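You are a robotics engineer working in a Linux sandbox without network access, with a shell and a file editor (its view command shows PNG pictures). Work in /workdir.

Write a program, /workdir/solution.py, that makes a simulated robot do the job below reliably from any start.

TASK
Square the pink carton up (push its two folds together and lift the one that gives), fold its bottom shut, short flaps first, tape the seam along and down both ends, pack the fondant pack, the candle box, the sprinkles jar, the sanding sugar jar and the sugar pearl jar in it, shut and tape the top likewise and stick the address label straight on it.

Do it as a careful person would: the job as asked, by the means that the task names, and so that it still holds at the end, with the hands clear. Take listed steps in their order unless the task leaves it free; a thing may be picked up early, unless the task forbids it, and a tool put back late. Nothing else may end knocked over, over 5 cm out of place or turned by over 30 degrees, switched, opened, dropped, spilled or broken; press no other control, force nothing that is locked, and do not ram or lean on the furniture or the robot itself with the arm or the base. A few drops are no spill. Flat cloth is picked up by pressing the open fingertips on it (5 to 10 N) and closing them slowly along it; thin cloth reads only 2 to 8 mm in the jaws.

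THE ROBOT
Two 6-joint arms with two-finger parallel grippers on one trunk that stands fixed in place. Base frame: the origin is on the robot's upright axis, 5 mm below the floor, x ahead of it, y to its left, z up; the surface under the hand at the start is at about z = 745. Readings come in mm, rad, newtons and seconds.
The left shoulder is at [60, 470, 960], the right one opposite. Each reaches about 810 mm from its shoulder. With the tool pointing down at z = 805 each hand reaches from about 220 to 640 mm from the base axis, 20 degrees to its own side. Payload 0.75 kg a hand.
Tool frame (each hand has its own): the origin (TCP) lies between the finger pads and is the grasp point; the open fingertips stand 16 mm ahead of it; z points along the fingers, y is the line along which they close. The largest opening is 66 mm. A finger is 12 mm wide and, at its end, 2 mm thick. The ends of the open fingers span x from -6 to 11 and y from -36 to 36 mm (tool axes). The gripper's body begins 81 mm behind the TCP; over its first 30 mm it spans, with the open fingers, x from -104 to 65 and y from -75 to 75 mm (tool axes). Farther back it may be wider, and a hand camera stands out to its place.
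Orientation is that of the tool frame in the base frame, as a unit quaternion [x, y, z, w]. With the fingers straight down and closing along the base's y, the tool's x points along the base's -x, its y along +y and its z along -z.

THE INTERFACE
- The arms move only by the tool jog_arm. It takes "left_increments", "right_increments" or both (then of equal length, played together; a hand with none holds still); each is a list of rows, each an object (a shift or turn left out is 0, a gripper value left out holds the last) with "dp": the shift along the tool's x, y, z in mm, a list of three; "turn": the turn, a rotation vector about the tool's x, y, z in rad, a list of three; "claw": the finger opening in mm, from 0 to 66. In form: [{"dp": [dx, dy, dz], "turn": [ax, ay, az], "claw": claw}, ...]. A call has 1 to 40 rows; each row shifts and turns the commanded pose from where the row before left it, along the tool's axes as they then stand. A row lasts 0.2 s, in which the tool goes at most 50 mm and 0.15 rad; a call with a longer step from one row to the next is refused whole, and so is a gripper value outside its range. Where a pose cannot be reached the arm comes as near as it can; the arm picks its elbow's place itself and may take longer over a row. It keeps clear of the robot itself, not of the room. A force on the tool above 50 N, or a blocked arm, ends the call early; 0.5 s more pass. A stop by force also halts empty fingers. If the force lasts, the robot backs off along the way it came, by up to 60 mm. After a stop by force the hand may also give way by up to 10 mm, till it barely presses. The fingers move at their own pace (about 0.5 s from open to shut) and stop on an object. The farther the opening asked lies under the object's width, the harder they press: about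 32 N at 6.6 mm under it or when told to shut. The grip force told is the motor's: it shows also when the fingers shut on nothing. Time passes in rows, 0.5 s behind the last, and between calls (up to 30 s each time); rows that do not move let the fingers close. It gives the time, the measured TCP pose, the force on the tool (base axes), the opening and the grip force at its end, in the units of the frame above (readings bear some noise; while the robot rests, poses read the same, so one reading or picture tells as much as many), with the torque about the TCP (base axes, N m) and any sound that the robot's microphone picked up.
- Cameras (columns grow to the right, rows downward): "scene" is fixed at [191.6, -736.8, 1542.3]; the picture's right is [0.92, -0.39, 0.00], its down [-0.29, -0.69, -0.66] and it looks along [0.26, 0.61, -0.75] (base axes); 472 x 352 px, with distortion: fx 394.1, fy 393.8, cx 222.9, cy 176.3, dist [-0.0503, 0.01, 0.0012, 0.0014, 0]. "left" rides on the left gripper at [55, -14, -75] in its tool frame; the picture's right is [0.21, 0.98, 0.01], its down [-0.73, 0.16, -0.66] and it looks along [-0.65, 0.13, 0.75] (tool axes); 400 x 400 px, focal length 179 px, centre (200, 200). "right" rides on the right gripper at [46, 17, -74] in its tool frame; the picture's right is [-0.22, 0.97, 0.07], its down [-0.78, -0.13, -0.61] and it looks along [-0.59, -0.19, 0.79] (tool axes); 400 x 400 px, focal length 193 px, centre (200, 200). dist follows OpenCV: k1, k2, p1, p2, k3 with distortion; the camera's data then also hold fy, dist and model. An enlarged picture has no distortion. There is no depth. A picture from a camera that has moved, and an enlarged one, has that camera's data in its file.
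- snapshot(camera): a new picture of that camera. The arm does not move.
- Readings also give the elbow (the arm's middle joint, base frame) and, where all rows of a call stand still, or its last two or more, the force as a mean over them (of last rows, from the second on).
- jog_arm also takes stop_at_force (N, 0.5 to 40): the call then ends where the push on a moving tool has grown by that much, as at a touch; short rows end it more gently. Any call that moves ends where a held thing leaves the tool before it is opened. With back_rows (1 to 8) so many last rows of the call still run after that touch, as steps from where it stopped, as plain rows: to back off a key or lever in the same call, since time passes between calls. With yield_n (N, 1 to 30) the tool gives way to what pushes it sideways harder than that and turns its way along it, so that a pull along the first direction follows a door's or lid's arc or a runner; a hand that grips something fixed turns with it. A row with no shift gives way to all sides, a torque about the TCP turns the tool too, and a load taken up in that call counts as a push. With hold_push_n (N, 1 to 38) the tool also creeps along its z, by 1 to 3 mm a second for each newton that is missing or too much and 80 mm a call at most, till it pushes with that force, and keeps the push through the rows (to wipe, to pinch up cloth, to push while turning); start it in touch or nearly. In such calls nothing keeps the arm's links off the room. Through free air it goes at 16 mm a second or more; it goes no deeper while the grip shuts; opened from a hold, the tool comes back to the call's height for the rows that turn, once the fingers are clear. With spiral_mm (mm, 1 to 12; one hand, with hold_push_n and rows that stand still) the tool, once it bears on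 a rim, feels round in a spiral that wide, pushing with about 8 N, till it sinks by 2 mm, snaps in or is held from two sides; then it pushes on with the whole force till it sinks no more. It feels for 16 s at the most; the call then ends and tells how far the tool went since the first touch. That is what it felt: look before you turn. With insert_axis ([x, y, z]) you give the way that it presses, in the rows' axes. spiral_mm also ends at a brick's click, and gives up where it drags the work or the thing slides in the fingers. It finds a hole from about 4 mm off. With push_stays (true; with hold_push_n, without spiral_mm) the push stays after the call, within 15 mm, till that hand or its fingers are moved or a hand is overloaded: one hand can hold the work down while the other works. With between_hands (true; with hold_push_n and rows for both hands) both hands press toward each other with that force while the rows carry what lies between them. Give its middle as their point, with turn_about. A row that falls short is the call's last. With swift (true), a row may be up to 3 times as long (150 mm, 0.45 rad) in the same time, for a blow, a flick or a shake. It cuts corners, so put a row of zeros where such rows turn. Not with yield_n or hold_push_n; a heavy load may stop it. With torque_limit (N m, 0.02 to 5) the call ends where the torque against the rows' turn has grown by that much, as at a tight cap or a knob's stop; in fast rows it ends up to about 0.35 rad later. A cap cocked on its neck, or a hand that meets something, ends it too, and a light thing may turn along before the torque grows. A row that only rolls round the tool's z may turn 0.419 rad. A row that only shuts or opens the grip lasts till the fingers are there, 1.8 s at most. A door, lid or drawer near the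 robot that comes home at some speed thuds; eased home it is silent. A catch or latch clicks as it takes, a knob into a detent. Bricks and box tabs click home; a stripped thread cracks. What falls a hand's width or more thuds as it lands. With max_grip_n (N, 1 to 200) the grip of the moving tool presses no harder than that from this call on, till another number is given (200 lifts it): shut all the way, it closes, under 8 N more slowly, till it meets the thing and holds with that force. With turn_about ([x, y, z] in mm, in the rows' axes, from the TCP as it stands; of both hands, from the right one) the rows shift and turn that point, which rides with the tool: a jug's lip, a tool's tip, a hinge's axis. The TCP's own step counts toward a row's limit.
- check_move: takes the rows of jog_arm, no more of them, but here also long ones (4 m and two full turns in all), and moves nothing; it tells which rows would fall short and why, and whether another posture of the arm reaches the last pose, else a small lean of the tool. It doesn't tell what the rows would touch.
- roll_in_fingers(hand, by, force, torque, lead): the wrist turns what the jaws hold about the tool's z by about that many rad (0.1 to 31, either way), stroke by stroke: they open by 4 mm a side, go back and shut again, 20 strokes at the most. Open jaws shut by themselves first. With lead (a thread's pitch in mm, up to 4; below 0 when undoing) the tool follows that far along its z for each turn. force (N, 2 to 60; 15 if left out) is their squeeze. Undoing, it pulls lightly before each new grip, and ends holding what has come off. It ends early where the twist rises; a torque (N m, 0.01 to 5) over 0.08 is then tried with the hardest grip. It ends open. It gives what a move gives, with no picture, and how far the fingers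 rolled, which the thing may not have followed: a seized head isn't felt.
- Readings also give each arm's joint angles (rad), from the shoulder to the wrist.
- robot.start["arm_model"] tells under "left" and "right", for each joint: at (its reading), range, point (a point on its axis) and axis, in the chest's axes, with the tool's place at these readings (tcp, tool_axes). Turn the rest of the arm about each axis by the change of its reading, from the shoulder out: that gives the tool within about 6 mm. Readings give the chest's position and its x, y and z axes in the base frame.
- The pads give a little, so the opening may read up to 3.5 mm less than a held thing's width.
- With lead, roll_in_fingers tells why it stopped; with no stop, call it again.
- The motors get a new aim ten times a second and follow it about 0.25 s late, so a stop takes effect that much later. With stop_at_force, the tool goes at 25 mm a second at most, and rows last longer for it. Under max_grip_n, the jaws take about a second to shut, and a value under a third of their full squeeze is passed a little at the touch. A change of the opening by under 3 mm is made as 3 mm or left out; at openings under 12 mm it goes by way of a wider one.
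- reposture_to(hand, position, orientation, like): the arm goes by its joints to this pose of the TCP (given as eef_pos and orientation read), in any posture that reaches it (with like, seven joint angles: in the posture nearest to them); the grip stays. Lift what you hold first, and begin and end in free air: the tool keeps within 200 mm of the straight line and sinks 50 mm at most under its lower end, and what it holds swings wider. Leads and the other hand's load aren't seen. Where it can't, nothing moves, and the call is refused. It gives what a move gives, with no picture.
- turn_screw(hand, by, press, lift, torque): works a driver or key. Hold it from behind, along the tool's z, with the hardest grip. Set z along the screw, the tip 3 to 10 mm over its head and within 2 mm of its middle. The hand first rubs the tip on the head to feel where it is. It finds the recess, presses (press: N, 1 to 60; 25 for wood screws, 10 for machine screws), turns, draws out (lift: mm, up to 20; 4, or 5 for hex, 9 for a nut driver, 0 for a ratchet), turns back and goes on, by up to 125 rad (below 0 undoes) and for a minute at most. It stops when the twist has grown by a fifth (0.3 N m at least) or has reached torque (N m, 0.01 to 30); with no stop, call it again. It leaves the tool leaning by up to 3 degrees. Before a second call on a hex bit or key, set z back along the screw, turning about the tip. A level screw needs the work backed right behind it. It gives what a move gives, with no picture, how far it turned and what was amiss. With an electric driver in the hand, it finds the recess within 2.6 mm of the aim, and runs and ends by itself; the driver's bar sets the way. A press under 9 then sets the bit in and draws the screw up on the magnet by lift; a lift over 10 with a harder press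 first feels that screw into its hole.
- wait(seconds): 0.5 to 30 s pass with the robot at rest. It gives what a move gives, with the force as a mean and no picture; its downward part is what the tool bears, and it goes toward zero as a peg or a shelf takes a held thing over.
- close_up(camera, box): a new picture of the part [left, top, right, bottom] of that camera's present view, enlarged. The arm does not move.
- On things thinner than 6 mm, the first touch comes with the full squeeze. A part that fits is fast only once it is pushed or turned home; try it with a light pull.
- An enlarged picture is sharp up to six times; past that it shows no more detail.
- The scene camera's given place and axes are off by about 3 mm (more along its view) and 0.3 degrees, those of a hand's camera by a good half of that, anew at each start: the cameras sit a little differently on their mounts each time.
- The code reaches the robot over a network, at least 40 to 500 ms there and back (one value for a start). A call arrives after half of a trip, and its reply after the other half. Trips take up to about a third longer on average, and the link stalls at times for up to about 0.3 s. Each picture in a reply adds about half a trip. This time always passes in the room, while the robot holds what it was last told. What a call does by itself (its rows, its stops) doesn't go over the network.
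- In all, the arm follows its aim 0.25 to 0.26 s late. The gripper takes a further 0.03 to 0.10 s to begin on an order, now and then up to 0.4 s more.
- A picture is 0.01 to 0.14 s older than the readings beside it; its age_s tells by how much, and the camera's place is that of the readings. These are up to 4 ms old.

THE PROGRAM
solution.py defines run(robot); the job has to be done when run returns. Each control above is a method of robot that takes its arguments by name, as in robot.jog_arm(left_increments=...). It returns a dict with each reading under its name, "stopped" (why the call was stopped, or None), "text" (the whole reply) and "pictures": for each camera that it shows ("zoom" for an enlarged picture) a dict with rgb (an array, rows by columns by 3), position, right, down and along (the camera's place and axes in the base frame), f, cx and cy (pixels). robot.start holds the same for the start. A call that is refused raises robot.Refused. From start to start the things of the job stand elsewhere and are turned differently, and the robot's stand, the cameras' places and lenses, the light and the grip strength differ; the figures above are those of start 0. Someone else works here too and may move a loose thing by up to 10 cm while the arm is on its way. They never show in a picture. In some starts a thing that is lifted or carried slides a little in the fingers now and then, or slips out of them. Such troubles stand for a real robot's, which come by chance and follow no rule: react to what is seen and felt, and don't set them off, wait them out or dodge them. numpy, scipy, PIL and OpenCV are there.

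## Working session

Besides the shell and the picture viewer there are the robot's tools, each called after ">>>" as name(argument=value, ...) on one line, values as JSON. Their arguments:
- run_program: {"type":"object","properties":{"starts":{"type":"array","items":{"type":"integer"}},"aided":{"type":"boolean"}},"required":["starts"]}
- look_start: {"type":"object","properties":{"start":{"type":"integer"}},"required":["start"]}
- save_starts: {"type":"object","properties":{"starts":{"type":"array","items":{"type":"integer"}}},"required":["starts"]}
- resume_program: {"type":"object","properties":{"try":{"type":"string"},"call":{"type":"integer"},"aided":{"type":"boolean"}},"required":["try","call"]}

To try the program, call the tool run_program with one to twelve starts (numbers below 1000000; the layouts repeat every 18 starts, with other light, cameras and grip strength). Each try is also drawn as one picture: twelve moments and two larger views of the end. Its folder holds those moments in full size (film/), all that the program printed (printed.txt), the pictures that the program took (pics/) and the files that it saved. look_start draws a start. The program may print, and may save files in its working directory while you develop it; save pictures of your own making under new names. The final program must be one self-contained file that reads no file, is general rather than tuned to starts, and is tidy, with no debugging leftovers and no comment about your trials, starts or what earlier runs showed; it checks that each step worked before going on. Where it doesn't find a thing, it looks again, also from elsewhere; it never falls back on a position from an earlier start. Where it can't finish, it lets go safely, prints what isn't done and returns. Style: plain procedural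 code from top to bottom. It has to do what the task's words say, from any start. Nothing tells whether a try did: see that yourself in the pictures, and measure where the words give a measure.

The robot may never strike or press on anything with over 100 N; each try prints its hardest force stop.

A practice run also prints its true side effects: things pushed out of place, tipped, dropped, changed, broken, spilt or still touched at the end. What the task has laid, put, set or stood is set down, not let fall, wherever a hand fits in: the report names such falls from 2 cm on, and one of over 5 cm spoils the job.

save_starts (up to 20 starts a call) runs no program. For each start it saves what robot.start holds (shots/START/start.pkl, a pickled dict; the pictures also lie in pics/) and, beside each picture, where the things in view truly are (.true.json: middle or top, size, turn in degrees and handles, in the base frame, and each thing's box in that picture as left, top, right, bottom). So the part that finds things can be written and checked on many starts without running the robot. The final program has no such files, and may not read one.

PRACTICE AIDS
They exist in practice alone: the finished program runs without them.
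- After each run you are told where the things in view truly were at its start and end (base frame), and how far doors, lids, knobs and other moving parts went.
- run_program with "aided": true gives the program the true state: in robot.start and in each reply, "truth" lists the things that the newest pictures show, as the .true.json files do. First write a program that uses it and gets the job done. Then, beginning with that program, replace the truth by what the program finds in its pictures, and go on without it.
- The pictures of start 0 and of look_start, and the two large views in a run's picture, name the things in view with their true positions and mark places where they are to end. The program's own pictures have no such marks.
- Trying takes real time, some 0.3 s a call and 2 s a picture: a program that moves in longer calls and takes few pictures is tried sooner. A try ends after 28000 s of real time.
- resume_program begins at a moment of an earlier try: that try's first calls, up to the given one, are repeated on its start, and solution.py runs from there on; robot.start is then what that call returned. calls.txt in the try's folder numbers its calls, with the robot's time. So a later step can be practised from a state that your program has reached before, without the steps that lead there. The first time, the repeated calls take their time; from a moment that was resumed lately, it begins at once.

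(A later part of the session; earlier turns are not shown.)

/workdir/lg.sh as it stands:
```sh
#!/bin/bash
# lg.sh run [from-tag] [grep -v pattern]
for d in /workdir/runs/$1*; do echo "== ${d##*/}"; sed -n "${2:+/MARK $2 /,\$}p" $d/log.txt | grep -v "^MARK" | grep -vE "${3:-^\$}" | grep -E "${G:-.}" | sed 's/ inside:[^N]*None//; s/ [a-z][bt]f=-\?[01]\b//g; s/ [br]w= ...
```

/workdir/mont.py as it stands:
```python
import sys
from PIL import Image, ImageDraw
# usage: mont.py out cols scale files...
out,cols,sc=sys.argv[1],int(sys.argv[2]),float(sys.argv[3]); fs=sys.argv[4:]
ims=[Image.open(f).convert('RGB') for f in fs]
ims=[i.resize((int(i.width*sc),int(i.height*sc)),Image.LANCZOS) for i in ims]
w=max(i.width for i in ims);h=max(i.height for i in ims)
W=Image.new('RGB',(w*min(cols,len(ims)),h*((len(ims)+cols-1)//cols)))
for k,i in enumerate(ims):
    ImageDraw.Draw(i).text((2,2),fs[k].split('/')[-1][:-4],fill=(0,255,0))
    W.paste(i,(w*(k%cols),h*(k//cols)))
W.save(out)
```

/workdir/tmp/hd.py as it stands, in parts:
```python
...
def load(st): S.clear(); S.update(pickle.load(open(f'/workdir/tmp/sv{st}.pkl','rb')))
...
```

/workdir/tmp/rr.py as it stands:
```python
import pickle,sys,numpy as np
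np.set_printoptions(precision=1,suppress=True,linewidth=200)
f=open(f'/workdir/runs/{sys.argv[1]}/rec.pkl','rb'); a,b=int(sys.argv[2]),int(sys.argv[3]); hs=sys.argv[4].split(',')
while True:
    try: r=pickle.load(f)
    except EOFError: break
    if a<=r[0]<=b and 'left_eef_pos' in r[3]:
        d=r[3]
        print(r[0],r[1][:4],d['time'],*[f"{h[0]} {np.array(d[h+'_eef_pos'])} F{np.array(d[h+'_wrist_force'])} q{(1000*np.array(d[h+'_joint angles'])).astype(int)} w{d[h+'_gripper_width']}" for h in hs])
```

View /workdir/tmp/b.png

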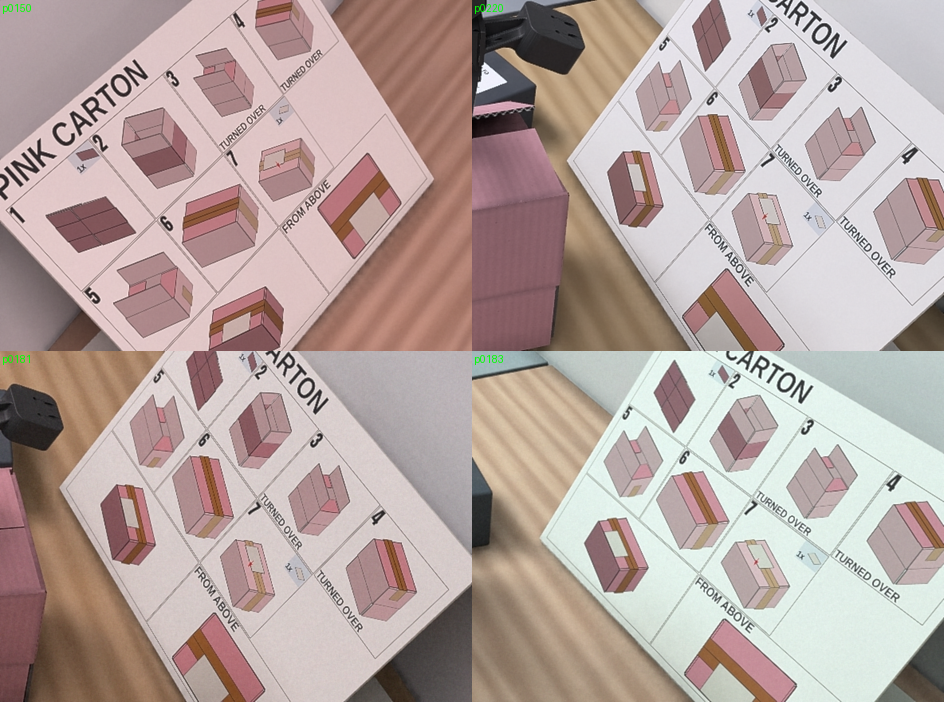

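```bash
cd /workdir && python3 tmp/rr.py 115_start3 203 209 left,right; python3 tmp/rr.py 115_start1 157 160 left; cat tmp/q.py; cat src/room.py; ls runs/115_start3*/film | head -20; grep -n -iE "force|touch|hard" runs/115_start3*/printed.txt | head; ls runs/115_start3*/ | grep -vE "^[pcv]0"
```

```text
203 jog_ 345.6 l [292.4 -35.7 994.2] F[  1.9 -12.6  -2.1] q[ 1438   456     0  1520 -1244  1044  1852] w66.0 r [ 341.  -207.8  906.3] F[ 0.4 -2.2 14.6] q[ 471   19    0 2316 1180  613 -236] w66.0
207 jog_ 351.6 l [330.7  -1.7 946.5] F[ 0.7 -1.5  3.9] q[1107  295    0 1745 -407  405 -911] w66.0 r [ 341.1 -207.8  906.2] F[-0.2 -3.2 15. ] q[ 471   19    0 2316 1180  613 -236] w66.0
208 jog_ 354.9 l [330.4 -89.5 939.4] F[-2.1  0.4  2. ] q[1199  552    0 1361 -480  555 -785] w66.0 r [ 340.7 -214.2  907.1] F[-4.3 -4.9  1.5] q[ 454    7    0 2325 1162  621 -232] w66.0
209 jog_ 356.8 l [330.3 -90.2 940.8] F[-0.6  1.   2.3] q[1199  550    0 1361 -478  550 -785] w66.0 r [ 311.4 -331.8 1007.2] F[ 0.6  1.5 -3.7] q[  17 -403    0 2344  838 1124 -117] w66.0
158 jog_ 297.2 l [307.2 -13.5 954.4] F[ 1.6 -1.7  4.1] q[1183  283    0 1754 -593  424 -667] w65.9
159 jog_ 300.1 l [ 305.4 -108.1  908. ] F[-1.1  4.6 10.5] q[1262  616    0 1368 -637  506 -571] w65.9
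160 jog_ 302.1 l [ 304.7 -108.8  908.1] F[-1.4  7.2  6.6] q[1262  618    0 1367 -632  506 -576] w65.9
import os,sys; os.chdir('/tmp')
exec(open('/workdir/solution.py').read())
S.update(pickle.load(open('/workdir/runs/110_start6/state_set2.pkl','rb'))[1])


# ---------------------------------------------------------------- room for the hands

def block(centre, axes, size, round=False):
    return dict(centre=np.array(centre, float), axes=axes, size=np.array(size, float), round=round)


PLATFORM = block((0, 0, 783), np.eye(3), (356, 1200, 100))      # that the arms stand on


def gaps(points, blocks):
    """The distance from each point to the nearest of the blocks, below zero inside one."""
    least = np.full(points.shape[:-1], 1000.0)
    for b in blocks:
        local = np.abs((points - b["centre"]) @ b["axes"])
        if b["round"]:
            local[..., 0], local[..., 1] = np.hypot(local[..., 0], local[..., 1]), 0
        out = local - b["size"] / 2
        least = np.minimum(least, np.linalg.norm(np.maximum(out, 0), axis=-1) + np.minimum(out.max(-1), 0))
    return least


def lattice(*spans):
    return np.stack(np.meshgrid(*[np.linspace(*span) for span in spans]), -1).reshape(-1, len(spans))


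def footprint(thing):
    ring = np.array([heading(deg) for deg in range(0, 360, 15)])
    ring = ring / (1 if thing["round"] else np.abs(ring).max(1)[:, None])
    return thing["centre"] + (np.vstack([ring, ring + UP]) * thing["size"] / 2) @ thing["axes"].T


FINGERS = lattice((-1, 1, 3), (-1, 1, 2), (0, 1, 7)).T
GRIPPER = np.vstack([lattice((-25, 25, 2), (-75, 75, 9), (-111, -81, 3)), lattice((40, 65, 2), (-30, 30, 4), (-100, -70, 3)),
                     lattice((-111, -60, 4), (-21, 21, 3), (-140, -96, 3)), lattice((-35, 35, 3), (-35, 35, 3), (-200, -120, 4))])


def hand_points(p, R, claw):
    u, v, t = FINGERS
    fingers = np.column_stack([u * (7 + 23 * t), v * (claw / 2 + 2 + 19 * np.minimum(1.8 * t, 1)), TIP - 97 * t])
    return p + np.vstack([fingers, GRIPPER]) @ R.T


def stretch(hand, p, R):
    return np.linalg.norm(p - HAND * R[:, 2] - vec(60, 470 * SIDE[hand], 960) - S["base"][hand])


def reaches(hand, *path, most=592):
    """Whether the arm gets along a path with room in its joints, its elbow and its wrist never straight."""
    if max(stretch(hand, w["p"], w["R"]) for w in path) > most:
        return False
    try:
        steps = course(hand, *path)
    except Failed:
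        return False
    return joint_room(steps) > 0.08 and steps[:, 4].min() > 0.2


def obstacles(but=None):
    return [b for name, b in S["things"].items() if name != but] + S["carton blocks"] + [PLATFORM]
00_0s.png
01_39s.png
02_72s.png
03_95s.png
04_118s.png
05_147s.png
06_179s.png
07_213s.png
08_275s.png
09_302s.png
10_346s.png
11_365s.png
calls.txt
film
film.png
log.txt
pics
printed.txt
rec.pkl
solution.py
state_far.pkl
state_fork.pkl
state_out.pkl
state_right.pkl
state_set.pkl
state_square.pkl
state_stood.pkl
state_survey.pkl
```

```bash
cd /workdir && python3 mont.py tmp/a.png 1 0.8 runs/115_start3*/c0206.png runs/115_start3*/c0213.png runs/115_start1*/c0165.png
```

```text
(no output)
```

View /workdir/tmp/a.png

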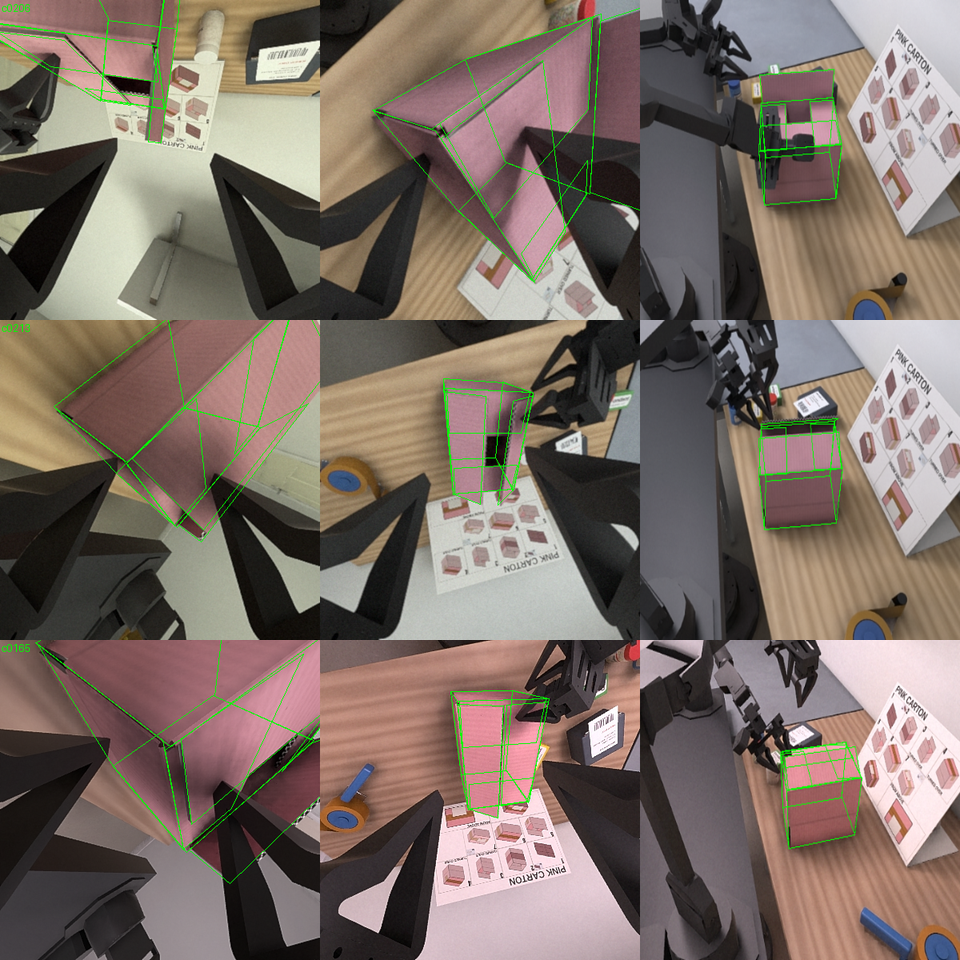

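```bash
cd /workdir && cat src/open.py; ./lg.sh 115_start2 survey | head -50
```

```text
# ---------------------------------------------------------------- squaring the carton up

def flat_block(x, y, yaw, margin):
    return block((x, y, S["table"]), spin(UP, yaw), (370 + 2 * margin, 251 + 2 * margin, 200))


def at_left_fold(flat, s, z, pitch=50, ahead=0, down=0):
    """The left fingertips at s along the carton, counted from the middle of its lower long wall."""
    a = heading(flat[2])
    R = aim(slant(a, pitch), x=np.cross(a, UP))
    return way(vec(*flat[:2], S["table"] + z) + (s - 75) * a - TIP * R[:, 2], R, 0, ahead * a - down * UP)


def at_right_fold(flat, s, z, pitch=81, back=0, down=0, finger=-1):
    """The right hand's leading fingertip at s along the carton; `finger` tells which fingertip bears the push."""
    a = heading(flat[2])
    R, push = aim(slant(-a, pitch), x=np.cross(a, UP)), -back * a - down * UP
    return way(vec(*flat[:2], S["table"] + z) + (s - 75) * a - R @ vec(0, -34, TIP), R, 66,
               np.r_[push, np.cross(R @ vec(0, finger * 0.034, 0.016), push)])


def fold_zones(flat):
    """The room that the hands need at the two folds."""
    Q, middle = spin(UP, flat[2]), vec(*flat[:2], S["table"])
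    return [block(middle + Q @ vec(-260, 0, 50), Q, (170, 76, 100)), block(middle + Q @ vec(-290, 70, 110), Q, (100, 110, 100)),
            block(middle + Q @ vec(200, 0, 50), Q, (60, 50, 100))]


def slide_path(goal, bulge):
    change = np.r_[goal[:2] - S["flat"][:2], wrap(goal[2] - S["flat"][2])]
    return [S["flat"] + t * change + np.sin(np.pi * t) * np.r_[bulge, 0] for t in np.linspace(0, 1, 9)]


def best_slide(goals):
    """Of the places for the flat carton the one with most room, and the way to it."""
    fixed = np.vstack([footprint(S["things"][name]) for name in ("gun", "handle", "roller", "label")])
    goods, ways = [footprint(S["things"][name]) for name in GRIP_FORCE], []
    for goal in goals:
        if reaches("left", at_left_fold(goal, -130, 120), at_left_fold(goal, -100, 0), at_left_fold(goal, -100, 0, 41)):
            for bulge in vec((0, 0), (0, -50), (-50, 0), (50, 0), (0, 50), (-40, -40), (0, -100)):
                path = slide_path(goal, bulge)
                zones = [flat_block(*place, 0) for place in path[2:]] + fold_zones(goal)
                room = min(gaps(fixed, zones).min(), gaps(np.vstack([footprint(zone) for zone in zones[:7]]), [S["things"]["leaflet"]]).min())
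                merit = (4 * min(room, 15) - 10 * sum(gaps(ring, zones).min() < 5 for ring in goods) - 0.05 * np.linalg.norm(bulge)
                         - 0.3 * max(4 * abs(path[-1][2] - path[0][2]) - np.linalg.norm(np.diff(path, axis=0)[:, :2], axis=1).sum(), 0) ** 0.9
                         - np.abs(goal - (S["work"][0] + 10, -270, -85)) @ (0.2, 0.05, 0.3))
                ways.append((merit, room, path))
    log('slide', *[np.round(v) for v in max(ways, key=lambda w: w[0])[:2]], np.array(max(ways, key=lambda w: w[0])[2][::4]).round().tolist())
    return max(ways, key=lambda w: w[0])[2]


def slide(path, press):
    """Draw the flat carton along a path, with the right hand's open fingertips pressed on it."""
    def on_carton(x, y, yaw):
        return way(vec(x, y, S["table"] + 11 + TIP) + 33 * heading(yaw), aim(-UP, x=heading(yaw)), 66, -press * UP)

    ways = [on_carton(*place) for place in path + [path[-1] + (0, 0, np.clip(path[-1][2] - path[0][2], -2, 2))]]
    travel(right=[onto("right", raised(ways[0], 110), *ways), raised(ways[0], 20)])
    move(right=[raised(ways[0], 0), ways[0]], speed=50)
    rep('press', 'right')
    move(right=ways, speed=70, turn=0.06)
    rep('slid', 'right')
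    move(right=[raised(ways[-1], 0)] * 2 + [raised(ways[-1], 110)], speed=70)
    stand_back(["right"])
    S["flat"] = path[-1]


def lay_out():
    """Slide the flat carton to where both hands reach its folds, and take the goods out of the way."""
    goal = best_slide(lattice((S["work"][0] - 30, S["work"][0] + 30, 4), (-320, -160, 9), (-103, -79, 4)))[-1]
    stand = [block(S["work"] + 30 * heading(S["yaw"]), spin(UP, S["yaw"]), (440, 230, 200)), block(S["work"], np.eye(3), (290, 290, 200), True)]
    for _ in range(7):
        path, S["carton blocks"] = best_slide([goal]), [dict(flat_block(*S["flat"], 0), size=vec(370, 251, 24))]
        clear([flat_block(*place, 3) for place in path[2:]] + fold_zones(goal) + stand)
        before = S["flat"]
        see_flat_carton()
        if np.linalg.norm(S["flat"][:2] - goal[:2]) < 14 and abs(wrap(S["flat"][2] - goal[2])) < 6:
            S["carton blocks"] = []
            return
        if np.linalg.norm(S["flat"] - before) < 15:
            slide([place + (S["flat"] - before) * (1 - k / 8) for k, place in enumerate(path)], 10)
            see_flat_carton()
    raise Failed("the flat carton could not be slid into reach")


def square_up(corner, height):
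    """Push the two folds together, lift the one that gives, and bend it well over so that it stays square.

    The carton stands open by `corner` degrees at first; a flat one's edge is met `height` over the table."""
    flat = S["flat"]

    def fold(angle, push=0, pitch=81, down=0, s=0, z=0):
        c, h = 150 * heading(angle)[:2]
        line = push * unit((220 + c, h))
        return at_right_fold(flat, 110 + c + s, h + z - 1, pitch, line[0], line[1] + down, 1 if down else -1)

    def stop(pitch, push=7):
        return at_left_fold(flat, -110, 1, pitch, push, 3)

    travel(left=[onto("left", at_left_fold(flat, -130, 120)), at_left_fold(flat, -130, 20)],
           right=[onto("right", fold(corner, s=30, z=120 - corner)), fold(corner, s=30, z=17)])
    move(left=[at_left_fold(flat, -118, 12), at_left_fold(flat, -116, 1, 50, 0, 2), at_left_fold(flat, -116, 1, 50, 2, 2)], speed=30)
    if corner:
        move(right=[fold(corner, s=20, z=-4), fold(corner, 3)], speed=30)
    else:
        corner = lift_fold(height)
    move(left=[stop(pitch) for pitch in (48, 47, 45, 42, 41)], right=[fold(angle, 6) for angle in np.linspace(corner, 100, 5)], speed=50)
    rep('100'); peek(vec(*flat[:2], 800), 240)
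    move(right=fold(100, 3, 90, 16, 0, -3), speed=60)
    move(left=[at_left_fold(flat, -112, 3, 41), at_left_fold(flat, -122, 25, 42), at_left_fold(flat, -145, 100, 42), at_left_fold(flat, -230, 190, 45)], speed=80)
    move(right=[fold(angle, 0, 90, 14, angle - 100, -3) for angle in (110, 120, 133, 133)], speed=40)
    rep('135'); peek(vec(*flat[:2], 800), 240)
    S["robot"].wait(seconds=2)
    move(right=[fold(angle, 0, 90, 0, 33) for angle in (133, 120, 105, 90)] + [fold(90, 0, 90, 0, 55, 50)], speed=50)
    stand_back()


def lift_fold(height):
    """Squeeze the flat carton ever harder while its right fold is raised, till it gives. Gives how far it is open then."""
    flat = S["flat"]
    for s in (280, 274, 268):
        travel(right=at_right_fold(flat, s, height), speed=30)
    move(right=at_right_fold(flat, 254, height, 81, 2), speed=30)
    log('at', (pose('right')[0] + pose('right')[1] @ vec(0, -34, TIP))[2] - S['table'])
    for push, tilt in ((5, 1.5), (6, 4), (8, 7), (10, 10), (12, 13), (15, 16), (18, 19)):
        c, h = heading(tilt)[:2]
        move(left=[at_left_fold(flat, -116, 1, 50, min(push, 9), 3)] * 2, right=[at_right_fold(flat, 370 * c - 115, 370 * h + height - 6.5, 81, push * c, push * h)] * 2, speed=40)
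        p, R = pose("right")
        span = np.linalg.norm(p + R @ vec(0, -34, TIP) - vec(*flat[:2], S["table"] + 3) + 190 * heading(flat[2]))
        if span < 361:
            break
    log('push', push, round(span)); peek(vec(*flat[:2], 780), 240)
    return max(40, 2.5 * tilt)


def open_carton():
    corner = 0
    for height in (7.8, 5.8, 9.3, 7.8, 4.5):
        if not corner:
            lay_out()
        square_up(corner, height)
        x, y, yaw = S["flat"]
        for corner, back in ((90, 40), (60, 70), (30, 75)):
            S["lying"], found = match_carton(lying_faces, np.r_[(x, y) - back * heading(yaw)[:2], yaw, corner], (12, 12, 5, 12))
            if found:
                break
        corner = S["lying"][3] if found and S["lying"][3] > 12 else 0
        if abs(corner - 90) < 14:
            return
        if corner:
            S["flat"] = S["lying"][:3] + 75 * heading(S["lying"][2])
        else:
            see_flat_carton()
    raise Failed("the carton could not be squared up")


def stand_on_end():
    """Take the squared carton by the upper one of its near flaps and tip it up onto its far ones."""
    x, y, yaw, corner = S["lying"]
    a, b = heading(yaw), heading(yaw + 90)
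    edge, grip = vec(x, y, S["table"] + 3) + 125.5 * b, 151.5 * UP + (150 * heading(corner)[0] - 20) * a - 242.5 * b
    draw = (S["work"] - (15, 65, 0) - edge - 76 * b) * (1, 1, 0)
    ways = [way(edge + spin(a, -t) @ grip + draw * t / 90 + 0.08 * min(t, 70, 4 * (90 - t)) * UP, spin(a, -max(t, 28)) @ aim(b, x=a)) for t in range(0, 91, 10)]
    before = way(ways[0]["p"] - 50 * ways[0]["R"][:, 2], ways[0]["R"], 50)
    travel(right=[onto("right", raised(before, 60), before, *ways), before])
    move(right=[ways[0], way(claw=0), way()], speed=60)
    rep('pinch', 'right')
    move(right=ways + [way()], speed=80)
    rep('tipped', 'right'); peek(S["work"] + 90 * UP, 260)
    move(right=[way(claw=40), way(), raised(ways[-1], 70)], speed=80)
    stand_back(["right"])
    S.update(height=175.5, standing=np.r_[(edge + 76 * b + draw)[:2], yaw], folds=np.zeros(4))
== 115_start2
slide 29.0 27.0 [[348.0, -210.0, -95.0], [377.0, -195.0, -87.0], [405.0, -180.0, -79.0]]
slide 29.0 27.0 [[348.0, -210.0, -95.0], [377.0, -195.0, -87.0], [405.0, -180.0, -79.0]]
[41] seen white jar [449 119 -90] err [-0.8 0.4 0 ] sc 0.80 [0.1 0.1] [238 215]
[44] grip white jar | l p[446 119 801] e[-2 0 -2] F[-6 7 3] w45.5
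shift white jar left 38 [297.8 244.4 803.6]
[47] put | l p[296 244 804] e[-1 0 0] F[0 -1 3] w45.5
[50] seen white jar [299 242 -90] err [-1.3 0.3 0 ] sc 0.82 [0.1 0.1] [259 213]
[55] seen candle box [336 91 3] err [-1.2 0.5 -1.9] sc 0.60 [0.1 0.1] [94 12]
[58] grip candle box | l p[334 92 763] e[-1 1 -3] F[0 -1 3] w42.0
shift candle box left 36 [322.2 342.2 765.7]
[61] put | l p[322 343 767] e[1 1 1] F[2 0 4] w42.0
[64] seen candle box [325 344 -1] err [-1.2 -0.5 -1.8] sc 0.54 [0.2 0.2] [102 33]
[68] carton [347 -210 -95] err [-0.7 0.5 0.3] 2 in 0.93 out 0.00 [80 64 77]
[70] press | r p[344 -241 768] e[1 2 0] F[-10 -8 20] w65.1
 [71] stopped in row 5 (right hand): the force on the tool passed its limit at 58 N (the readings are from after the stop); the commanded pose is now the measured one
[71] slid | r p[347 -241 770] e[0 0 0] F[2 2 4] w65.3
[74] restate right [17 14 -12 -7 0 24] [6 2 -20 0 0 6]
[77] carton [348 -210 -95] err [-0.8 0.2 0.2] 2 in 0.93 out 0.00 [80 64 77]
slide 49.0 27.0 [[348.0, -210.0, -95.0], [377.0, -195.0, -87.0], [405.0, -180.0, -79.0]]
[80] carton [348 -210 -95] err [-0.8 0.2 0.2] 2 in 0.93 out 0.00 [80 63 77]
[82] press | r p[346 -239 768] e[1 3 0] F[0 1 21] w65.3
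 [83] stopped in row 5 (right hand): the force on the tool passed its limit at 54 N (the readings are from after the stop); the commanded pose is now the measured one
[83] slid | r p[350 -238 770] e[0 0 0] F[3 2 0] w64.9
[88] carton [349 -209 -95] err [-0.7 0.2 0.3] 2 in 0.92 out 0.00 [80 66 76]
slide 49.0 27.0 [[349.0, -209.0, -95.0], [377.0, -195.0, -87.0], [405.0, -180.0, -79.0]]
[91] carton [349 -209 -95] err [-0.8 0.2 0.3] 2 in 0.93 out 0.00 [79 66 77]
[93] press | r p[345 -243 768] e[0 -1 0] F[-3 0 20] w65.6
 [94] stopped in row 5 (right hand): the force on the tool passed its limit at 56 N (the readings are from after the stop); the commanded pose is now the measured one
[94] slid | r p[348 -243 770] e[0 0 0] F[2 2 2] w65.3
[97] restate right [15 10 -8 -6 0 28] [6 -2 -9 1 -1 6]
[100] carton [358 -204 -94] err [-0.8 0 0.3] 2 in 0.93 out 0.00 [78 64 79]
slide 48.0 27.0 [[358.0, -204.0, -94.0], [381.0, -192.0, -87.0], [405.0, -180.0, -79.0]]
[103] carton [358 -204 -94] err [-0.9 0 0.3] 2 in 0.92 out 0.00 [80 64 77]
[105] press | r p[354 -234 769] e[-1 3 1] F[0 2 20] w65.6
 [106] stopped in row 6 (right hand): the force on the tool passed its limit at 53 N (the readings are from after the stop); the commanded pose is now the measured one
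[106] slid | r p[358 -234 770] e[0 0 0] F[9 3 1] w64.7
[111] carton [358 -204 -94] err [-0.7 0.2 0.2] 2 in 0.93 out 0.00 [79 66 80]
slide 48.0 27.0 [[358.0, -204.0, -94.0], [382.0, -192.0, -86.0], [405.0, -180.0, -79.0]]
[114] carton [358 -204 -94] err [-0.7 0.3 0.3] 2 in 0.92 out 0.00 [80 69 78]
[116] press | r p[355 -236 769] e[-1 0 1] F[0 0 21] w65.3
 [117] stopped in row 6 (right hand): the force on the tool passed its limit at 55 N (the readings are from after the stop); the commanded pose is now the measured one
[117] slid | r p[359 -235 770] e[0 0 0] F[4 2 3] w65.3
[120] restate right [18 23 -19 -8 -3 26] [4 4 -22 3 2 7]
[123] carton [360 -202 -93] err [-0.9 0.2 0.4] 2 in 0.92 out 0.00 [79 61 79]
slide 48.0 27.0 [[360.0, -202.0, -93.0], [383.0, -191.0, -86.0], [405.0, -180.0, -79.0]]
[126] carton [360 -203 -93] err [-0.9 0.2 0.4] 2 in 0.93 out 0.00 [79 61 79]
[128] press | r p[359 -233 769] e[1 2 1] F[1 1 20] w65.6
 [129] stopped in row 6 (right hand): the force on the tool passed its limit at 51 N (the readings are from after the stop); the commanded pose is now the measured one
[129] slid | r p[362 -233 770] e[0 0 0] F[4 4 2] w65.6
```

```bash
cd /workdir; python3 tmp/rr.py 115_start2 69 72 right; for k in 0 1 3 4 5; do G="press|slid|^slide" ./lg.sh 115_start$k survey | grep -v "^survey" | uniq | head -9; done; grep -n -iE "side effect|pierc|dent|crush|torn|broken" -A3 runs/115_start2*/printed.txt | head; python3 - <<'E'
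import pickle,glob
f=open(glob.glob('/workdir/runs/115_start2*/rec.pkl')[0],'rb')
while True:
    r=pickle.load(f)
    if r[0]==71: print(r[3]['text']); break
E
```

```text
69 jog_ 121.2 r [ 338.2 -248.1  786.4] F[1.7 0.9 3.2] q[ 663  391    0 2045   24  745 -888] w66.0
70 jog_ 122.5 r [ 344.3 -244.5  768.3] F[-10.5  -8.7  20.2] q[ 665  449    0 2032   14  691 -855] w65.1
71 jog_ 124.0 r [ 347.  -244.5  770. ] F[2.1 2.8 4.1] q[ 658  473    0 1977   21  775 -930] w65.3
72 jog_ 127.8 r [ 415.1 -213.1  882.9] F[-0.7 -0.5 -5.3] q[  620   389     0  1641    16  1112 -1225] w66.0
== 115_start0
slide 40.0 29.0 [[471.0, -252.0, -100.0], [428.0, -266.0, -90.0], [385.0, -280.0, -79.0]]
[70] press | r p[462 -286 773] e[-2 -1 -1] F[0 0 17] w65.3
[71] slid | r p[394 -311 773] e[2 0 -1] F[0 0 3] w66.0
slide 48.0 29.0 [[398.0, -276.0, -84.0], [391.0, -278.0, -82.0], [385.0, -280.0, -79.0]]
slide 58.0 16.0 [[398.0, -291.0, -81.0], [412.0, -286.0, -80.0], [425.0, -280.0, -79.0]]
[119] press | r p[402 -324 773] e[-1 -1 -2] F[2 0 17] w65.3
[120] slid | r p[431 -313 773] e[-1 -1 -1] F[-13 -5 18] w64.9
slide 57.0 16.0 [[427.0, -280.0, -78.0], [426.0, -280.0, -79.0], [425.0, -280.0, -79.0]]
== 115_start1
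slide 11.0 8.0 [[432.0, -258.0, -87.0], [408.0, -259.0, -91.0], [385.0, -260.0, -95.0]]
[71] press | r p[433 -292 762] e[1 -1 1] F[-1 -1 22] w65.5
[72] slid | r p[383 -296 762] e[2 -4 0] F[8 0 6] w65.5
slide 18.0 8.0 [[389.0, -261.0, -97.0], [437.0, -261.0, -96.0], [385.0, -260.0, -95.0]]
== 115_start3
slide 31.0 18.0 [[424.0, -239.0, -60.0], [415.0, -300.0, -69.0], [405.0, -260.0, -79.0]]
[81] press | r p[441 -265 765] e[0 2 1] F[-12 -5 17] w65.1
[82] slid | r p[422 -315 765] e[12 -23 1] F[9 -10 14] w65.7
slide 51.0 18.0 [[413.0, -271.0, -72.0], [409.0, -316.0, -76.0], [405.0, -260.0, -79.0]]
[93] press | r p[422 -304 765] e[0 -1 1] F[-3 -3 23] w64.9
[94] slid | r p[420 -316 765] e[11 -24 1] F[6 -10 18] w65.6
slide 53.0 18.0 [[408.0, -277.0, -74.0], [407.0, -269.0, -76.0], [405.0, -260.0, -79.0]]
[104] press | r p[417 -309 765] e[0 -1 1] F[2 0 19] w66.0
== 115_start4
slide -16.0 7.0 [[430.0, -255.0, -79.0], [407.0, -217.0, -79.0], [385.0, -180.0, -79.0]]
[89] press | r p[435 -286 772] e[0 1 1] F[2 1 18] w65.5
[90] slid | r p[397 -215 772] e[7 -3 1] F[-3 -6 12] w66.1
slide 14.0 7.0 [[392.0, -181.0, -80.0], [388.0, -181.0, -80.0], [385.0, -180.0, -79.0]]
== 115_start5
slide 2.0 23.0 [[469.0, -317.0, -129.0], [387.0, -318.0, -104.0], [405.0, -320.0, -79.0]]
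[84] press | r p[447 -343 766] e[0 -1 1] F[0 -1 21] w65.8
[85] slid | r p[413 -346 766] e[1 5 1] F[-9 0 20] w66.0
slide 50.0 19.0 [[409.0, -315.0, -82.0], [407.0, -317.0, -80.0], [405.0, -320.0, -79.0]]
time: 124.0
left_eef_pos: [321.7, 291.5, 1025.0]
left_orientation: [0.33, 0.844, -0.413, 0.092]
left_wrist_force: [4.5, -1.2, 3.7]
left_moment: [0.11, 0.17, -0.07]
left_gripper_width: 66.0
left_grip_force: 0.0
left_joint angles: [0.096, -0.168, 0.0, 2.122, 0.895, 1.37, -0.929]
left_elbow: [68.9, 469.0, 1266.2]
right_eef_pos: [347.0, -244.5, 770.0]
right_orientation: [-0.706, 0.707, 0.013, -0.039]
right_wrist_force: [2.1, 2.8, 4.1]
right_moment: [-0.12, -0.09, 0.06]
right_gripper_width: 65.3
right_grip_force: 0.1
right_joint angles: [0.658, 0.473, 0.0, 1.977, 0.021, 0.775, -0.93]
right_elbow: [209.9, -354.1, 1199.8]
right joints allow a turn about the tool's z of: [3.84, -2.094]
chest position: [-0.2, 0.0, 960.1]
chest axes: [[1.0, 0.0001, 0.0002], [-0.0001, 1.0, 0.0], [-0.0002, 0.0, 1.0]]
stops so far: 1, the hardest at 58 N
stopped in row 5 (right hand): the force on the tool passed its limit at 58 N (the readings are from after the stop); the commanded pose is now the measured one
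```

```bash
cd /workdir && python3 mont.py tmp/a.png 1 0.8 runs/115_start2*/c0077.png
```

```text
(no output)
```

View /workdir/tmp/a.png

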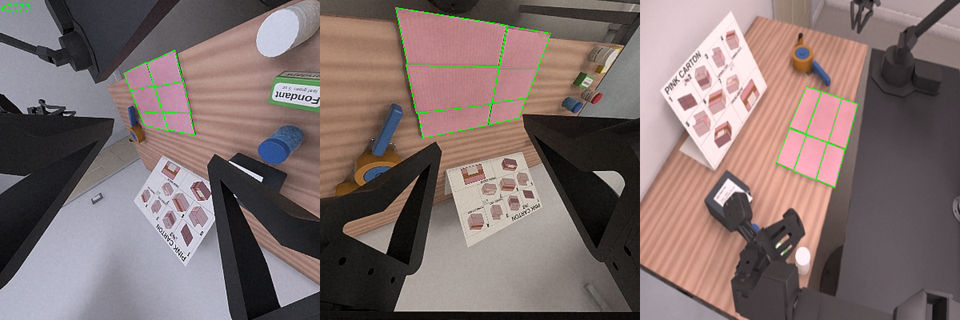

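```bash
cd /workdir && cat src/tape.py src/flip.py; grep -n "= move(\|if move(\|not move(\|return move(" src/*.py | grep -v old
```

```text
# ---------------------------------------------------------------- the tape gun

GUN_TILT = spin(vec(0, 1, 0), 20)
ROLLER = vec(-192, -32, -8) @ GUN_TILT           # in the tool frame
GUN_AXES = GUN_TILT.T @ np.diag([-1.0, 1, -1])
GUN_POINTS = ROLLER + np.vstack([lattice((-154, -46, 3), (6, 114, 3), (-28, 28, 2)), lattice((0, 14, 2), (-14, 14, 2), (-28, 28, 2))]) @ GUN_AXES.T


def gun_ways(swing, lift=0):
    """Way points that roll the gun, which lies on its side, up onto its roller; it is shifted and turned by `swing`."""
    handle, u = vec(*S["seen"]["gun"][:2], S["table"] + 29), heading(S["seen"]["gun"][2])
    v, ways = np.cross(UP, u), []
    R, p, foot = aim(-UP, x=-u) @ GUN_TILT, handle + 45 * u - 6 * UP, handle + 232 * u - 40 * v - 29 * UP
    for t in np.linspace(0, 1, 5):
        Q = spin(UP, swing[2] * t) @ spin(v, 20 * t) @ spin(u, 70 * t)
        ways.append(way(vec(*p[:2] + swing[:2] * t, S["table"] + (Q @ (p - foot))[2] + lift * t), Q @ R))
    return ways


def best_swing():
    """The least shift and turn with which the arm gets the gun up, clear of the other things."""
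    swings, others = [], [S["things"]["leaflet"], PLATFORM, block(S["work"], spin(UP, S["yaw"]), (230, 170, 360))]
    for swing in lattice((-100, 100, 5), (-50, 150, 5), (-90, 30, 9)):
        ways = gun_ways(swing)
        rollers = np.array([w["p"] + w["R"] @ ROLLER for w in ways])
        if on_table(rollers).min() > min(on_table(rollers)[0] - 5, 25) and reaches("right", raised(ways[0], 100), *ways, raised(ways[-1], 170)):
            room = min(gaps(np.vstack([hand_points(w["p"], w["R"], 20), w["p"] + GUN_POINTS @ w["R"].T]), others).min() for w in ways)
            swings.append((5 * min(room, 35) - np.linalg.norm(rollers[-1] - rollers[0]) - 0.3 * abs(swing[2]), swing))
    if not swings:
        raise Failed("the tape gun is out of reach")
    log('swing', *max(swings, key=lambda s: s[0]))
    return max(swings, key=lambda s: s[0])[1]


def take_gun():
    for _ in range(5):
        before, S["swing"] = S["seen"]["gun"], best_swing()
        ways = gun_ways(S["swing"])
        travel(right=onto("right", dict(raised(ways[0], 100), claw=60), *ways))
        look_for("gun", "right")
        if np.abs(S["seen"]["gun"] - before).max() < 12:
            ways = gun_ways(S["swing"])
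            travel(right=dict(raised(ways[0], 50), claw=45))
            move(right=[ways[0], way(claw=0), way()], speed=80, max_grip_n=200)
            rep('gun', 'right')
            if 12 < opening("right") < 28:
                move(right=ways[1:] + [raised(ways[-1], 170)], speed=100)
            if 12 < opening("right") < 28:
                return
            let_go("right", 50)
    raise Failed("the tape gun could not be taken")


def return_gun():
    ways = gun_ways(S["swing"], 12)[::-1]
    travel(right=onto("right", raised(ways[0], 170), *ways))
    move(right=ways + [way(claw=45), way(), raised(ways[-1], 120)], speed=100)


def gun_at(box, s, z, lean, ahead=0, up=0):
    """A way point with the gun's roller at s along the seam and z over it, and its handle leaning toward the robot."""
    C, a, m = box
    R, push = spin(m, -lean) @ np.column_stack([-UP, a, -m]) @ GUN_AXES.T, ahead * a + up * UP
    return way(C + s * a + z * UP - R @ ROLLER, R, push=np.r_[push, np.cross(R @ ROLLER / 1000, push)])


def choose_work_place(height):
    """Where the carton of that height is to stand: as far ahead as the leaflet leaves room for the gun, up to a limit."""
    leaflet = S["things"]["leaflet"]
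    for x in range(415, 344, -5):
        S["work"], S["yaw"] = vec(max(x, S["edge"] + 147), WORK_Y, S["table"]), np.interp(x, (345, 385), (-9, -15))
        far = gun_at((S["work"] + height * UP, heading(S["yaw"]), heading(S["yaw"] + 90)), 142, -60, -7)
        if ((leaflet["centre"] - far["p"] - GUN_POINTS @ far["R"].T) @ leaflet["axes"][:, 0]).min() > -10:
            return


def tape_wall(box, s, first, then):
    """Roll along an end wall, harder each time till the tape is heard to run off, and then on from there.

    The places give the roller's height, the gun's lean and the share of the push. The left hand pushes the other way."""
    def roll(places, press):
        move(right=[gun_at(box, s, z, lean, -np.sign(s) * share * press, -share) for z, lean, share in places],
             left=[pushing(way(), np.sign(s) * max(share * press - 1.5, 0) * box[1] - 12 * UP) for _, _, share in places], speed=30)
        rp(box)

    for press in (3, 3.5, 4, 4.7, 5.5, 6.5, 8):
        roll(first, press)
        if "rip" in S["heard"]:
            return roll(then, press + 0.5)
    raise Failed("the tape did not stick to the carton's end")


def roll_tape(box):
    """Lay the tape up the far end, along the seam and down the near end, and cut it there."""
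    C, a, m = box
    far, top, near, cut = [[gun_at(box, *place) for place in places] for places in (
        ((144, -31, -7), (128, 2, -7), (130, 36, -5)),
        ((100, 40, 0), (94, 28, 0), (93, 14, 0, 0, -6), (80, 14, 0, -1, -8), (40, 14, 0, -1, -9)),
        ((-95, 14, 10, -1, -9), (-112, 15, 20, -1, -2), (-138, 14, 35, -1), (-142, 0, 52, -1), (-135, -18, 58, 0, -1)),
        ((-125, -44, 52, 2, -1), (-126, -48, 42, 2, -2), (-130, -48, 30, 2, -2), (-180, -20, 30), (-190, 60, 0)))]
    hold = pushing(way(), -12 * UP)
    travel(right=[onto("right", raised(far[0], 30 * UP - 130 * m), *far, *top, *near, *cut), raised(far[0], -30 * m)])
    travel(right=far[0], speed=60)
    rp(box); mark('pre')
    tape_wall(box, 125, [(-31, -7, share) for share in (0.2, 0.6, 1, 1)], [(-30, -7, 1), (-3, -7, 1)])
    move(left=hold, right=far[1:], speed=40)
    for _ in range(4):
        if pose("right")[0][2] < far[-1]["p"][2] - 5:
            travel(right=far[-1], speed=40)
    rp(box)
    move(right=top, speed=40); rp(box)
    if "rip" not in S["heard"]:
        raise Failed("the tape did not stick to the seam")
    anchor = on_flap(box, "left", 90, 28, hooked(spin(UP, -70) @ a), -30, 1, 12, 66, 1)
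    lift_left_hand()
    travel(left=[onto("left", raised(anchor, 60 * UP + 25 * m), anchor), raised(anchor, 12)])
    move(left=[raised(anchor, 0), anchor], speed=60); rp(box); mark('anchor')
    move(right=near, speed=50); rp(box)
    tape_wall(box, -125, [(-20, 58, 0.2), (-22, 58, 0.6), (-24, 58, 1), (-38, 56, 1)], [(-42, 56, 1)])
    move(left=hold, right=cut, speed=50); rp(box)
    travel(left=[way(), raised(anchor, 30 * UP + 15 * m), raised(anchor, 90 * UP + 100 * m)], right=[way(), way(), raised(cut[-1], 50 * a - 150 * m)]); mark('cut')


def turn_over():
    """Clamp the carton between the fingertips of both hands, lift it, turn it end over end and set it down."""
    C, a, m = see_carton()
    choose_work_place(103)

    def clamp(hand, turned, height, tilt, gap=0, press=10):
        inward = -SIDE[hand] * m
        if hand == "left":
            R = spin(m, turned - 20) @ aim(slant(inward, 45 * tilt), x=-a) @ spin(UP, turned / 15)
        else:
            R = spin(m, turned - 36) @ aim(inward, x=UP) @ spin(vec(0, 1, 0), -13 * tilt)
        middle = (C + (S["work"] - C) * turned / 180) * (1, 1, 0) + (S["table"] + height) * UP
        return way(middle - (78 + gap) * inward - TIP * R[:, 2], R, 0 if hand == "left" else 66, press * inward)

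    steps = [(0, 106, 1, 40, 0), (0, 106, 1, 0, 0), (0, 106, 1)] + [(turned, 200, 0) for turned in range(0, 181, 30)] + [(180, 110, -1), (180, 66, -1)]
    ways = {hand: [clamp(hand, *step) for step in steps] for hand in HANDS}
    travel(**{hand: [onto(hand, clamp(hand, 0, 190, 1, 70, 0), *ways[hand]), ways[hand][0]] for hand in HANDS})
    for i, j in ((1, 4), (4, 10), (10, 12)):
        log(move(**{hand: ways[hand][i:j] for hand in HANDS}, speed=80, turn=0.1)); rep(); peek(C, 280)
    move(**{hand: [clamp(hand, 180, 70, -1, 0, 0), clamp(hand, 180, 90, -1, 40, 0), raised(clamp(hand, 165, 90, -1, 50, 0), 120)] for hand in HANDS})
    stand_back()
    S.update(height=103, standing=np.r_[S["work"][:2], bearing(a)], folds=np.zeros(4))
src/base.py:301:    stopped = move(left, right, speed, turn)
```

```bash
cd /workdir && cat src/goods.py; cat ed.py
```

```text
# ---------------------------------------------------------------- the goods

GRIP_FORCE = {"fondant pack": 5, "candle box": 6, "red jar": 15, "blue jar": 15, "white jar": 15}
TILTS = (0, -20, 20, -35, 35, -45, 45)
PLACES = {"fondant pack": (0, -8), "candle box": (0, -8), "red jar": (64, -34), "blue jar": (64, 36), "white jar": (-64, 0)}


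def carton_blocks(box, folds):
    """The carton's body and its upper flaps, which are folded in by the angles given."""
    C, a, m = box
    height = C[2] - S["table"]
    blocks = [block(C - height / 2 * UP, np.column_stack([a, m, UP]), (226, 156, height))]
    for flap, angle in folds.items():
        out, side, hinge, length = flap_hinge(box, flap)
        ray = spin(np.cross(out, UP), angle) @ UP
        blocks.append(block(hinge + 37.5 * ray, np.column_stack([side, ray, np.cross(side, ray)]), (length, 75, 12)))
    return blocks


def grip_point(thing):
    return thing["centre"] + (thing["size"][2] / 2 - (5 if thing["round"] else 1)) * UP


def best_grip(hand, thing, others, tilts):
    """The clearest way for a hand to take a thing from above, as its merit and the tool's axes."""
    p, grips = grip_point(thing), [(-1000, None)]
    for yaw in range(0, 360, 15) if thing["round"] else (0, 22, -22, 180, 202, 158):
        for tilt in tilts:
            R = aim(-UP, x=spin(UP, yaw) @ thing["axes"][:, 0]) @ spin(vec(0, 1, 0), tilt)
            if reaches(hand, way(p - 80 * R[:, 2], R), way(p, R), way(p + 60 * UP, R)):
                room = gaps(np.vstack([hand_points(p - back * R[:, 2], R, 66) for back in (0, 30, 60)]), others).min()
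                grips.append((min(room, 25) - 0.15 * abs(tilt) - 0.2 * max(stretch(hand, p, R) - 570, 0)
                              - abs(posture(hand, way(p, R))[5]) - 12 * (yaw % 15 > 0), R))
    return max(grips, key=lambda grip: grip[0])


def aloft(hand, p, R, height):
    """A way point above p, drawn in toward the shoulder as far as the arm needs."""
    p, inward = vec(p[0], p[1], max(p[2], S["table"] + height)), unit(vec(60 - p[0], 470 * SIDE[hand] - p[1], 0))
    while stretch(hand, p, R) > 585:
        p = p + 5 * inward
    return way(p, R)


def holds(hand, thing):
    return abs(opening(hand) - thing["size"][1]) < 11


def pick(hand, name, tilts):
    """Look at a thing from close above, take it and lift it. Gives the tool's axes, or None if that did not work."""
    thing = S["things"][name]
    p, R = grip_point(thing), best_grip(hand, thing, obstacles(name), tilts)[1]
    if R is None:
        raise Failed(f"the {name} is out of reach")
    over = way(p - 80 * R[:, 2], R, 66)
    travel(**{hand: [aloft(hand, *aimed(hand), 210), onto(hand, dict(aloft(hand, over["p"], R, 210), claw=66), over), over]})
    look_for(name, hand)
    turned = 0 if thing["round"] else wrap(bearing(S["things"][name]["axes"][:, 0]) - bearing(thing["axes"][:, 0]), 180)
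    thing, R = S["things"][name], spin(UP, turned) @ R
    if np.linalg.norm(grip_point(thing) - p) > 12 or abs(turned) > 10:
        return None
    p = grip_point(thing)
    travel(**{hand: way(p - 40 * R[:, 2], R)})
    move(**{hand: [way(p), way()]}, speed=90)
    move(**{hand: [way(claw=0)] + [way()] * 4}, max_grip_n=GRIP_FORCE[name])
    rep('grip ' + name, hand)
    if holds(hand, thing):
        move(**{hand: way(p + 50 * UP)}, speed=120)
    if holds(hand, thing):
        note(name, np.r_[p[:2], bearing(R[:, 1]) + 90, S["seen"][name][3:]])
        return R
    let_go(hand, 66)
    return None


def let_go(hand, claw):
    p, R = aimed(hand)
    move(**{hand: [way(claw=claw), way(), way(p - 50 * R[:, 2]), aloft(hand, p - 50 * R[:, 2], R, 210)]}, speed=120, max_grip_n=200)


def put(hand, name, p, R, height):
    """Carry a thing to p and set it down. Tells whether it was still in the fingers there."""
    above = way(p + 50 * UP, R)
    travel(**{hand: [aloft(hand, *aimed(hand), height), onto(hand, aloft(hand, p, R, height), above), above]})
    arrived = holds(hand, S["things"][name])
    if arrived:
        move(**{hand: [way(p), way()]}, speed=60)
    rep('put', hand)
    if arrived and pose(hand)[0][2] > p[2] + 12:
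        raise Failed(f"the {name} does not go down into its place")
    let_go(hand, min(S["things"][name]["size"][1] + 10, 66))
    return arrived


def ease(name):
    """How well each hand can take a thing where it stands."""
    return {hand: best_grip(hand, S["things"][name], obstacles(name), TILTS)[0] for hand in HANDS}


def shift(name, spots):
    """Take a thing to the best of the spots: each is a place on the table, its merit and the turns allowed there."""
    grips = ease(name)
    hand, other = HANDS if grips["left"] > min(grips["right"], 0) else HANDS[::-1]
    stand_back([other])
    R = pick(hand, name, TILTS)
    if R is not None:
        thing, others, ways = S["things"][name], obstacles(name), []
        body = lattice((-0.5, 0.5, 4), (-0.5, 0.5, 3), (0, 0.5, 2)) * thing["size"] @ thing["axes"].T
        for spot, merit, yaws in sorted(spots, key=lambda spot: -spot[1]):
            if ways and merit + 24 < max(w[0] for w in ways):
                break
            centre = vec(spot[0], spot[1], thing["centre"][2])
            p = grip_point(dict(thing, centre=centre))
            for yaw in yaws:
                turned = yaw - bearing(thing["axes"][:, 0])
                Q = spin(UP, turned)
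                if reaches(hand, way(p - 50 * Q @ R[:, 2], Q @ R), way(p + 50 * UP, Q @ R), way(p, Q @ R)):
                    room = gaps(np.vstack([centre + body @ Q.T] + [hand_points(p + up * UP, Q @ R, 60) for up in (0, 40)]), others).min()
                    ways.append((min(room, 25, 8 * room - 21) + merit - abs(posture(hand, way(p, Q @ R))[5]), p, turned))
        merit, p, turned = max(ways, key=lambda w: w[0], default=(0, grip_point(thing), 0))
        log('shift', name, hand, round(merit), p)
        if put(hand, name, p + UP, spin(UP, turned) @ R, thing["size"][2] + 95):
            note(name, np.r_[p[:2], S["seen"][name][2] + turned, S["seen"][name][3:]])
        look_for(name, hand)
    stand_back([hand])


def free_spots(name, zones):
    """Spots on the left of the table, the better the farther they lie from the zones."""
    half, height = S["things"][name]["size"][[0, 2]] * (0.5, 1)
    places = lattice((200, 640, 19), (0, 440, 19), (S["table"] + min(height, 60), 0, 1))
    places = places[(on_table(places) > half + 10) & (gaps(places, obstacles(name)) > half + 8)]
    merits = (0.2 * np.minimum(gaps(places, zones + [handover_zone()]), 70) - 60 * (gaps(places, zones) < half + 8)
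              - 0.02 * np.linalg.norm(places[:, :2] - (330, 200), axis=1))
    return [(place, merit, range(0, 360, 30)) for place, merit in zip(places, merits)]


def clear(zones, but=None):
    """Take the goods that stand in the zones to the side."""
    for _ in range(10):
        names = [name for name in GRIP_FORCE if name in S["things"] and name != but and gaps(footprint(S["things"][name]), zones).min() < 0]
        if not names:
            return
        name = max(names, key=lambda name: max(ease(name).values()))
        shift(name, free_spots(name, zones))
    raise Failed("no room could be made on the table")


def handover_zone():
    """Where the left hand sets the goods down for the right one."""
    return block((max(307, S["edge"] + 39), 50, S["table"]), spin(UP, -15), (100, 90, 200))


def hand_over(name):
    """Bring a thing to where the right hand can take it from straight above."""
    thing, zones = S["things"][name], [handover_zone()]
    if max(ease(name).values()) < 3:
        zones.append(dict(thing, size=thing["size"] + (40, 110, 0)))
    clear(zones, name)
    places = zones[0]["centre"] + lattice((-40, 35, 6), (-30, 15, 4), (thing["size"][2] / 2, 0, 1)) @ zones[0]["axes"].T
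    yaws = S["yaw"] + 90 + np.arange(0, 360, 30 if thing["round"] else 180)
    merits = [best_grip("right", dict(thing, centre=place, axes=spin(UP, yaws[0])), obstacles(name), (0,))[0] for place in places]
    shift(name, [(place, 20 + 2 * min(merit, 18), yaws) for place, merit, inside in zip(places, merits, on_table(places)) if inside > 28]
          + free_spots(name, [thing]))


def pack():
    floor = 8
    for name in GRIP_FORCE:
        for _ in range(8):
            box = C, a, m = see_carton()
            S["carton blocks"] = carton_blocks(box, dict(zip(FLAPS, S["standing"][4:])))
            stand_back(["left"])
            if best_grip("right", S["things"][name], obstacles(name), (0,))[0] < 6:
                hand_over(name)
            elif pick("right", name, (0,)) is not None:
                thing = S["things"][name]
                p = C + PLACES[name][0] * a + PLACES[name][1] * m
                p[2] = grip_point(thing)[2] + (8 if thing["round"] else floor)
                if put("right", name, p, aim(-UP, x=-m), thing["size"][2] + 180):
                    break
                look_for(name, "right")
        else:
            raise Failed(f"the {name} could not be packed")
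        floor += S["things"].pop(name)["size"][2]
        mark(name.split()[0])
    S["carton blocks"] = []
    stand_back()
def sub(f,*pairs):
    p=f'/workdir/src/{f}.py' if '.' not in f else '/workdir/'+f; s=open(p).read()
    for a,b in zip(pairs[::2],pairs[1::2]):
        if a not in s: print('MISSING in',f,':',a[:70])
        s=s.replace(a,b)
    open(p,'w').write(s)
def redo(f,name,text):
    import re
    p=f'/workdir/src/{f}.py'; s=open(p).read(); m=re.search(r'^def '+name+r'\(.*?(?=^\n\n\S|\Z)',s,re.S|re.M)
    open(p,'w').write(s[:m.start()]+text.strip('\n')+'\n'+s[m.end():] if text else s[:m.start()].rstrip('\n')+'\n'+s[m.end():])
```

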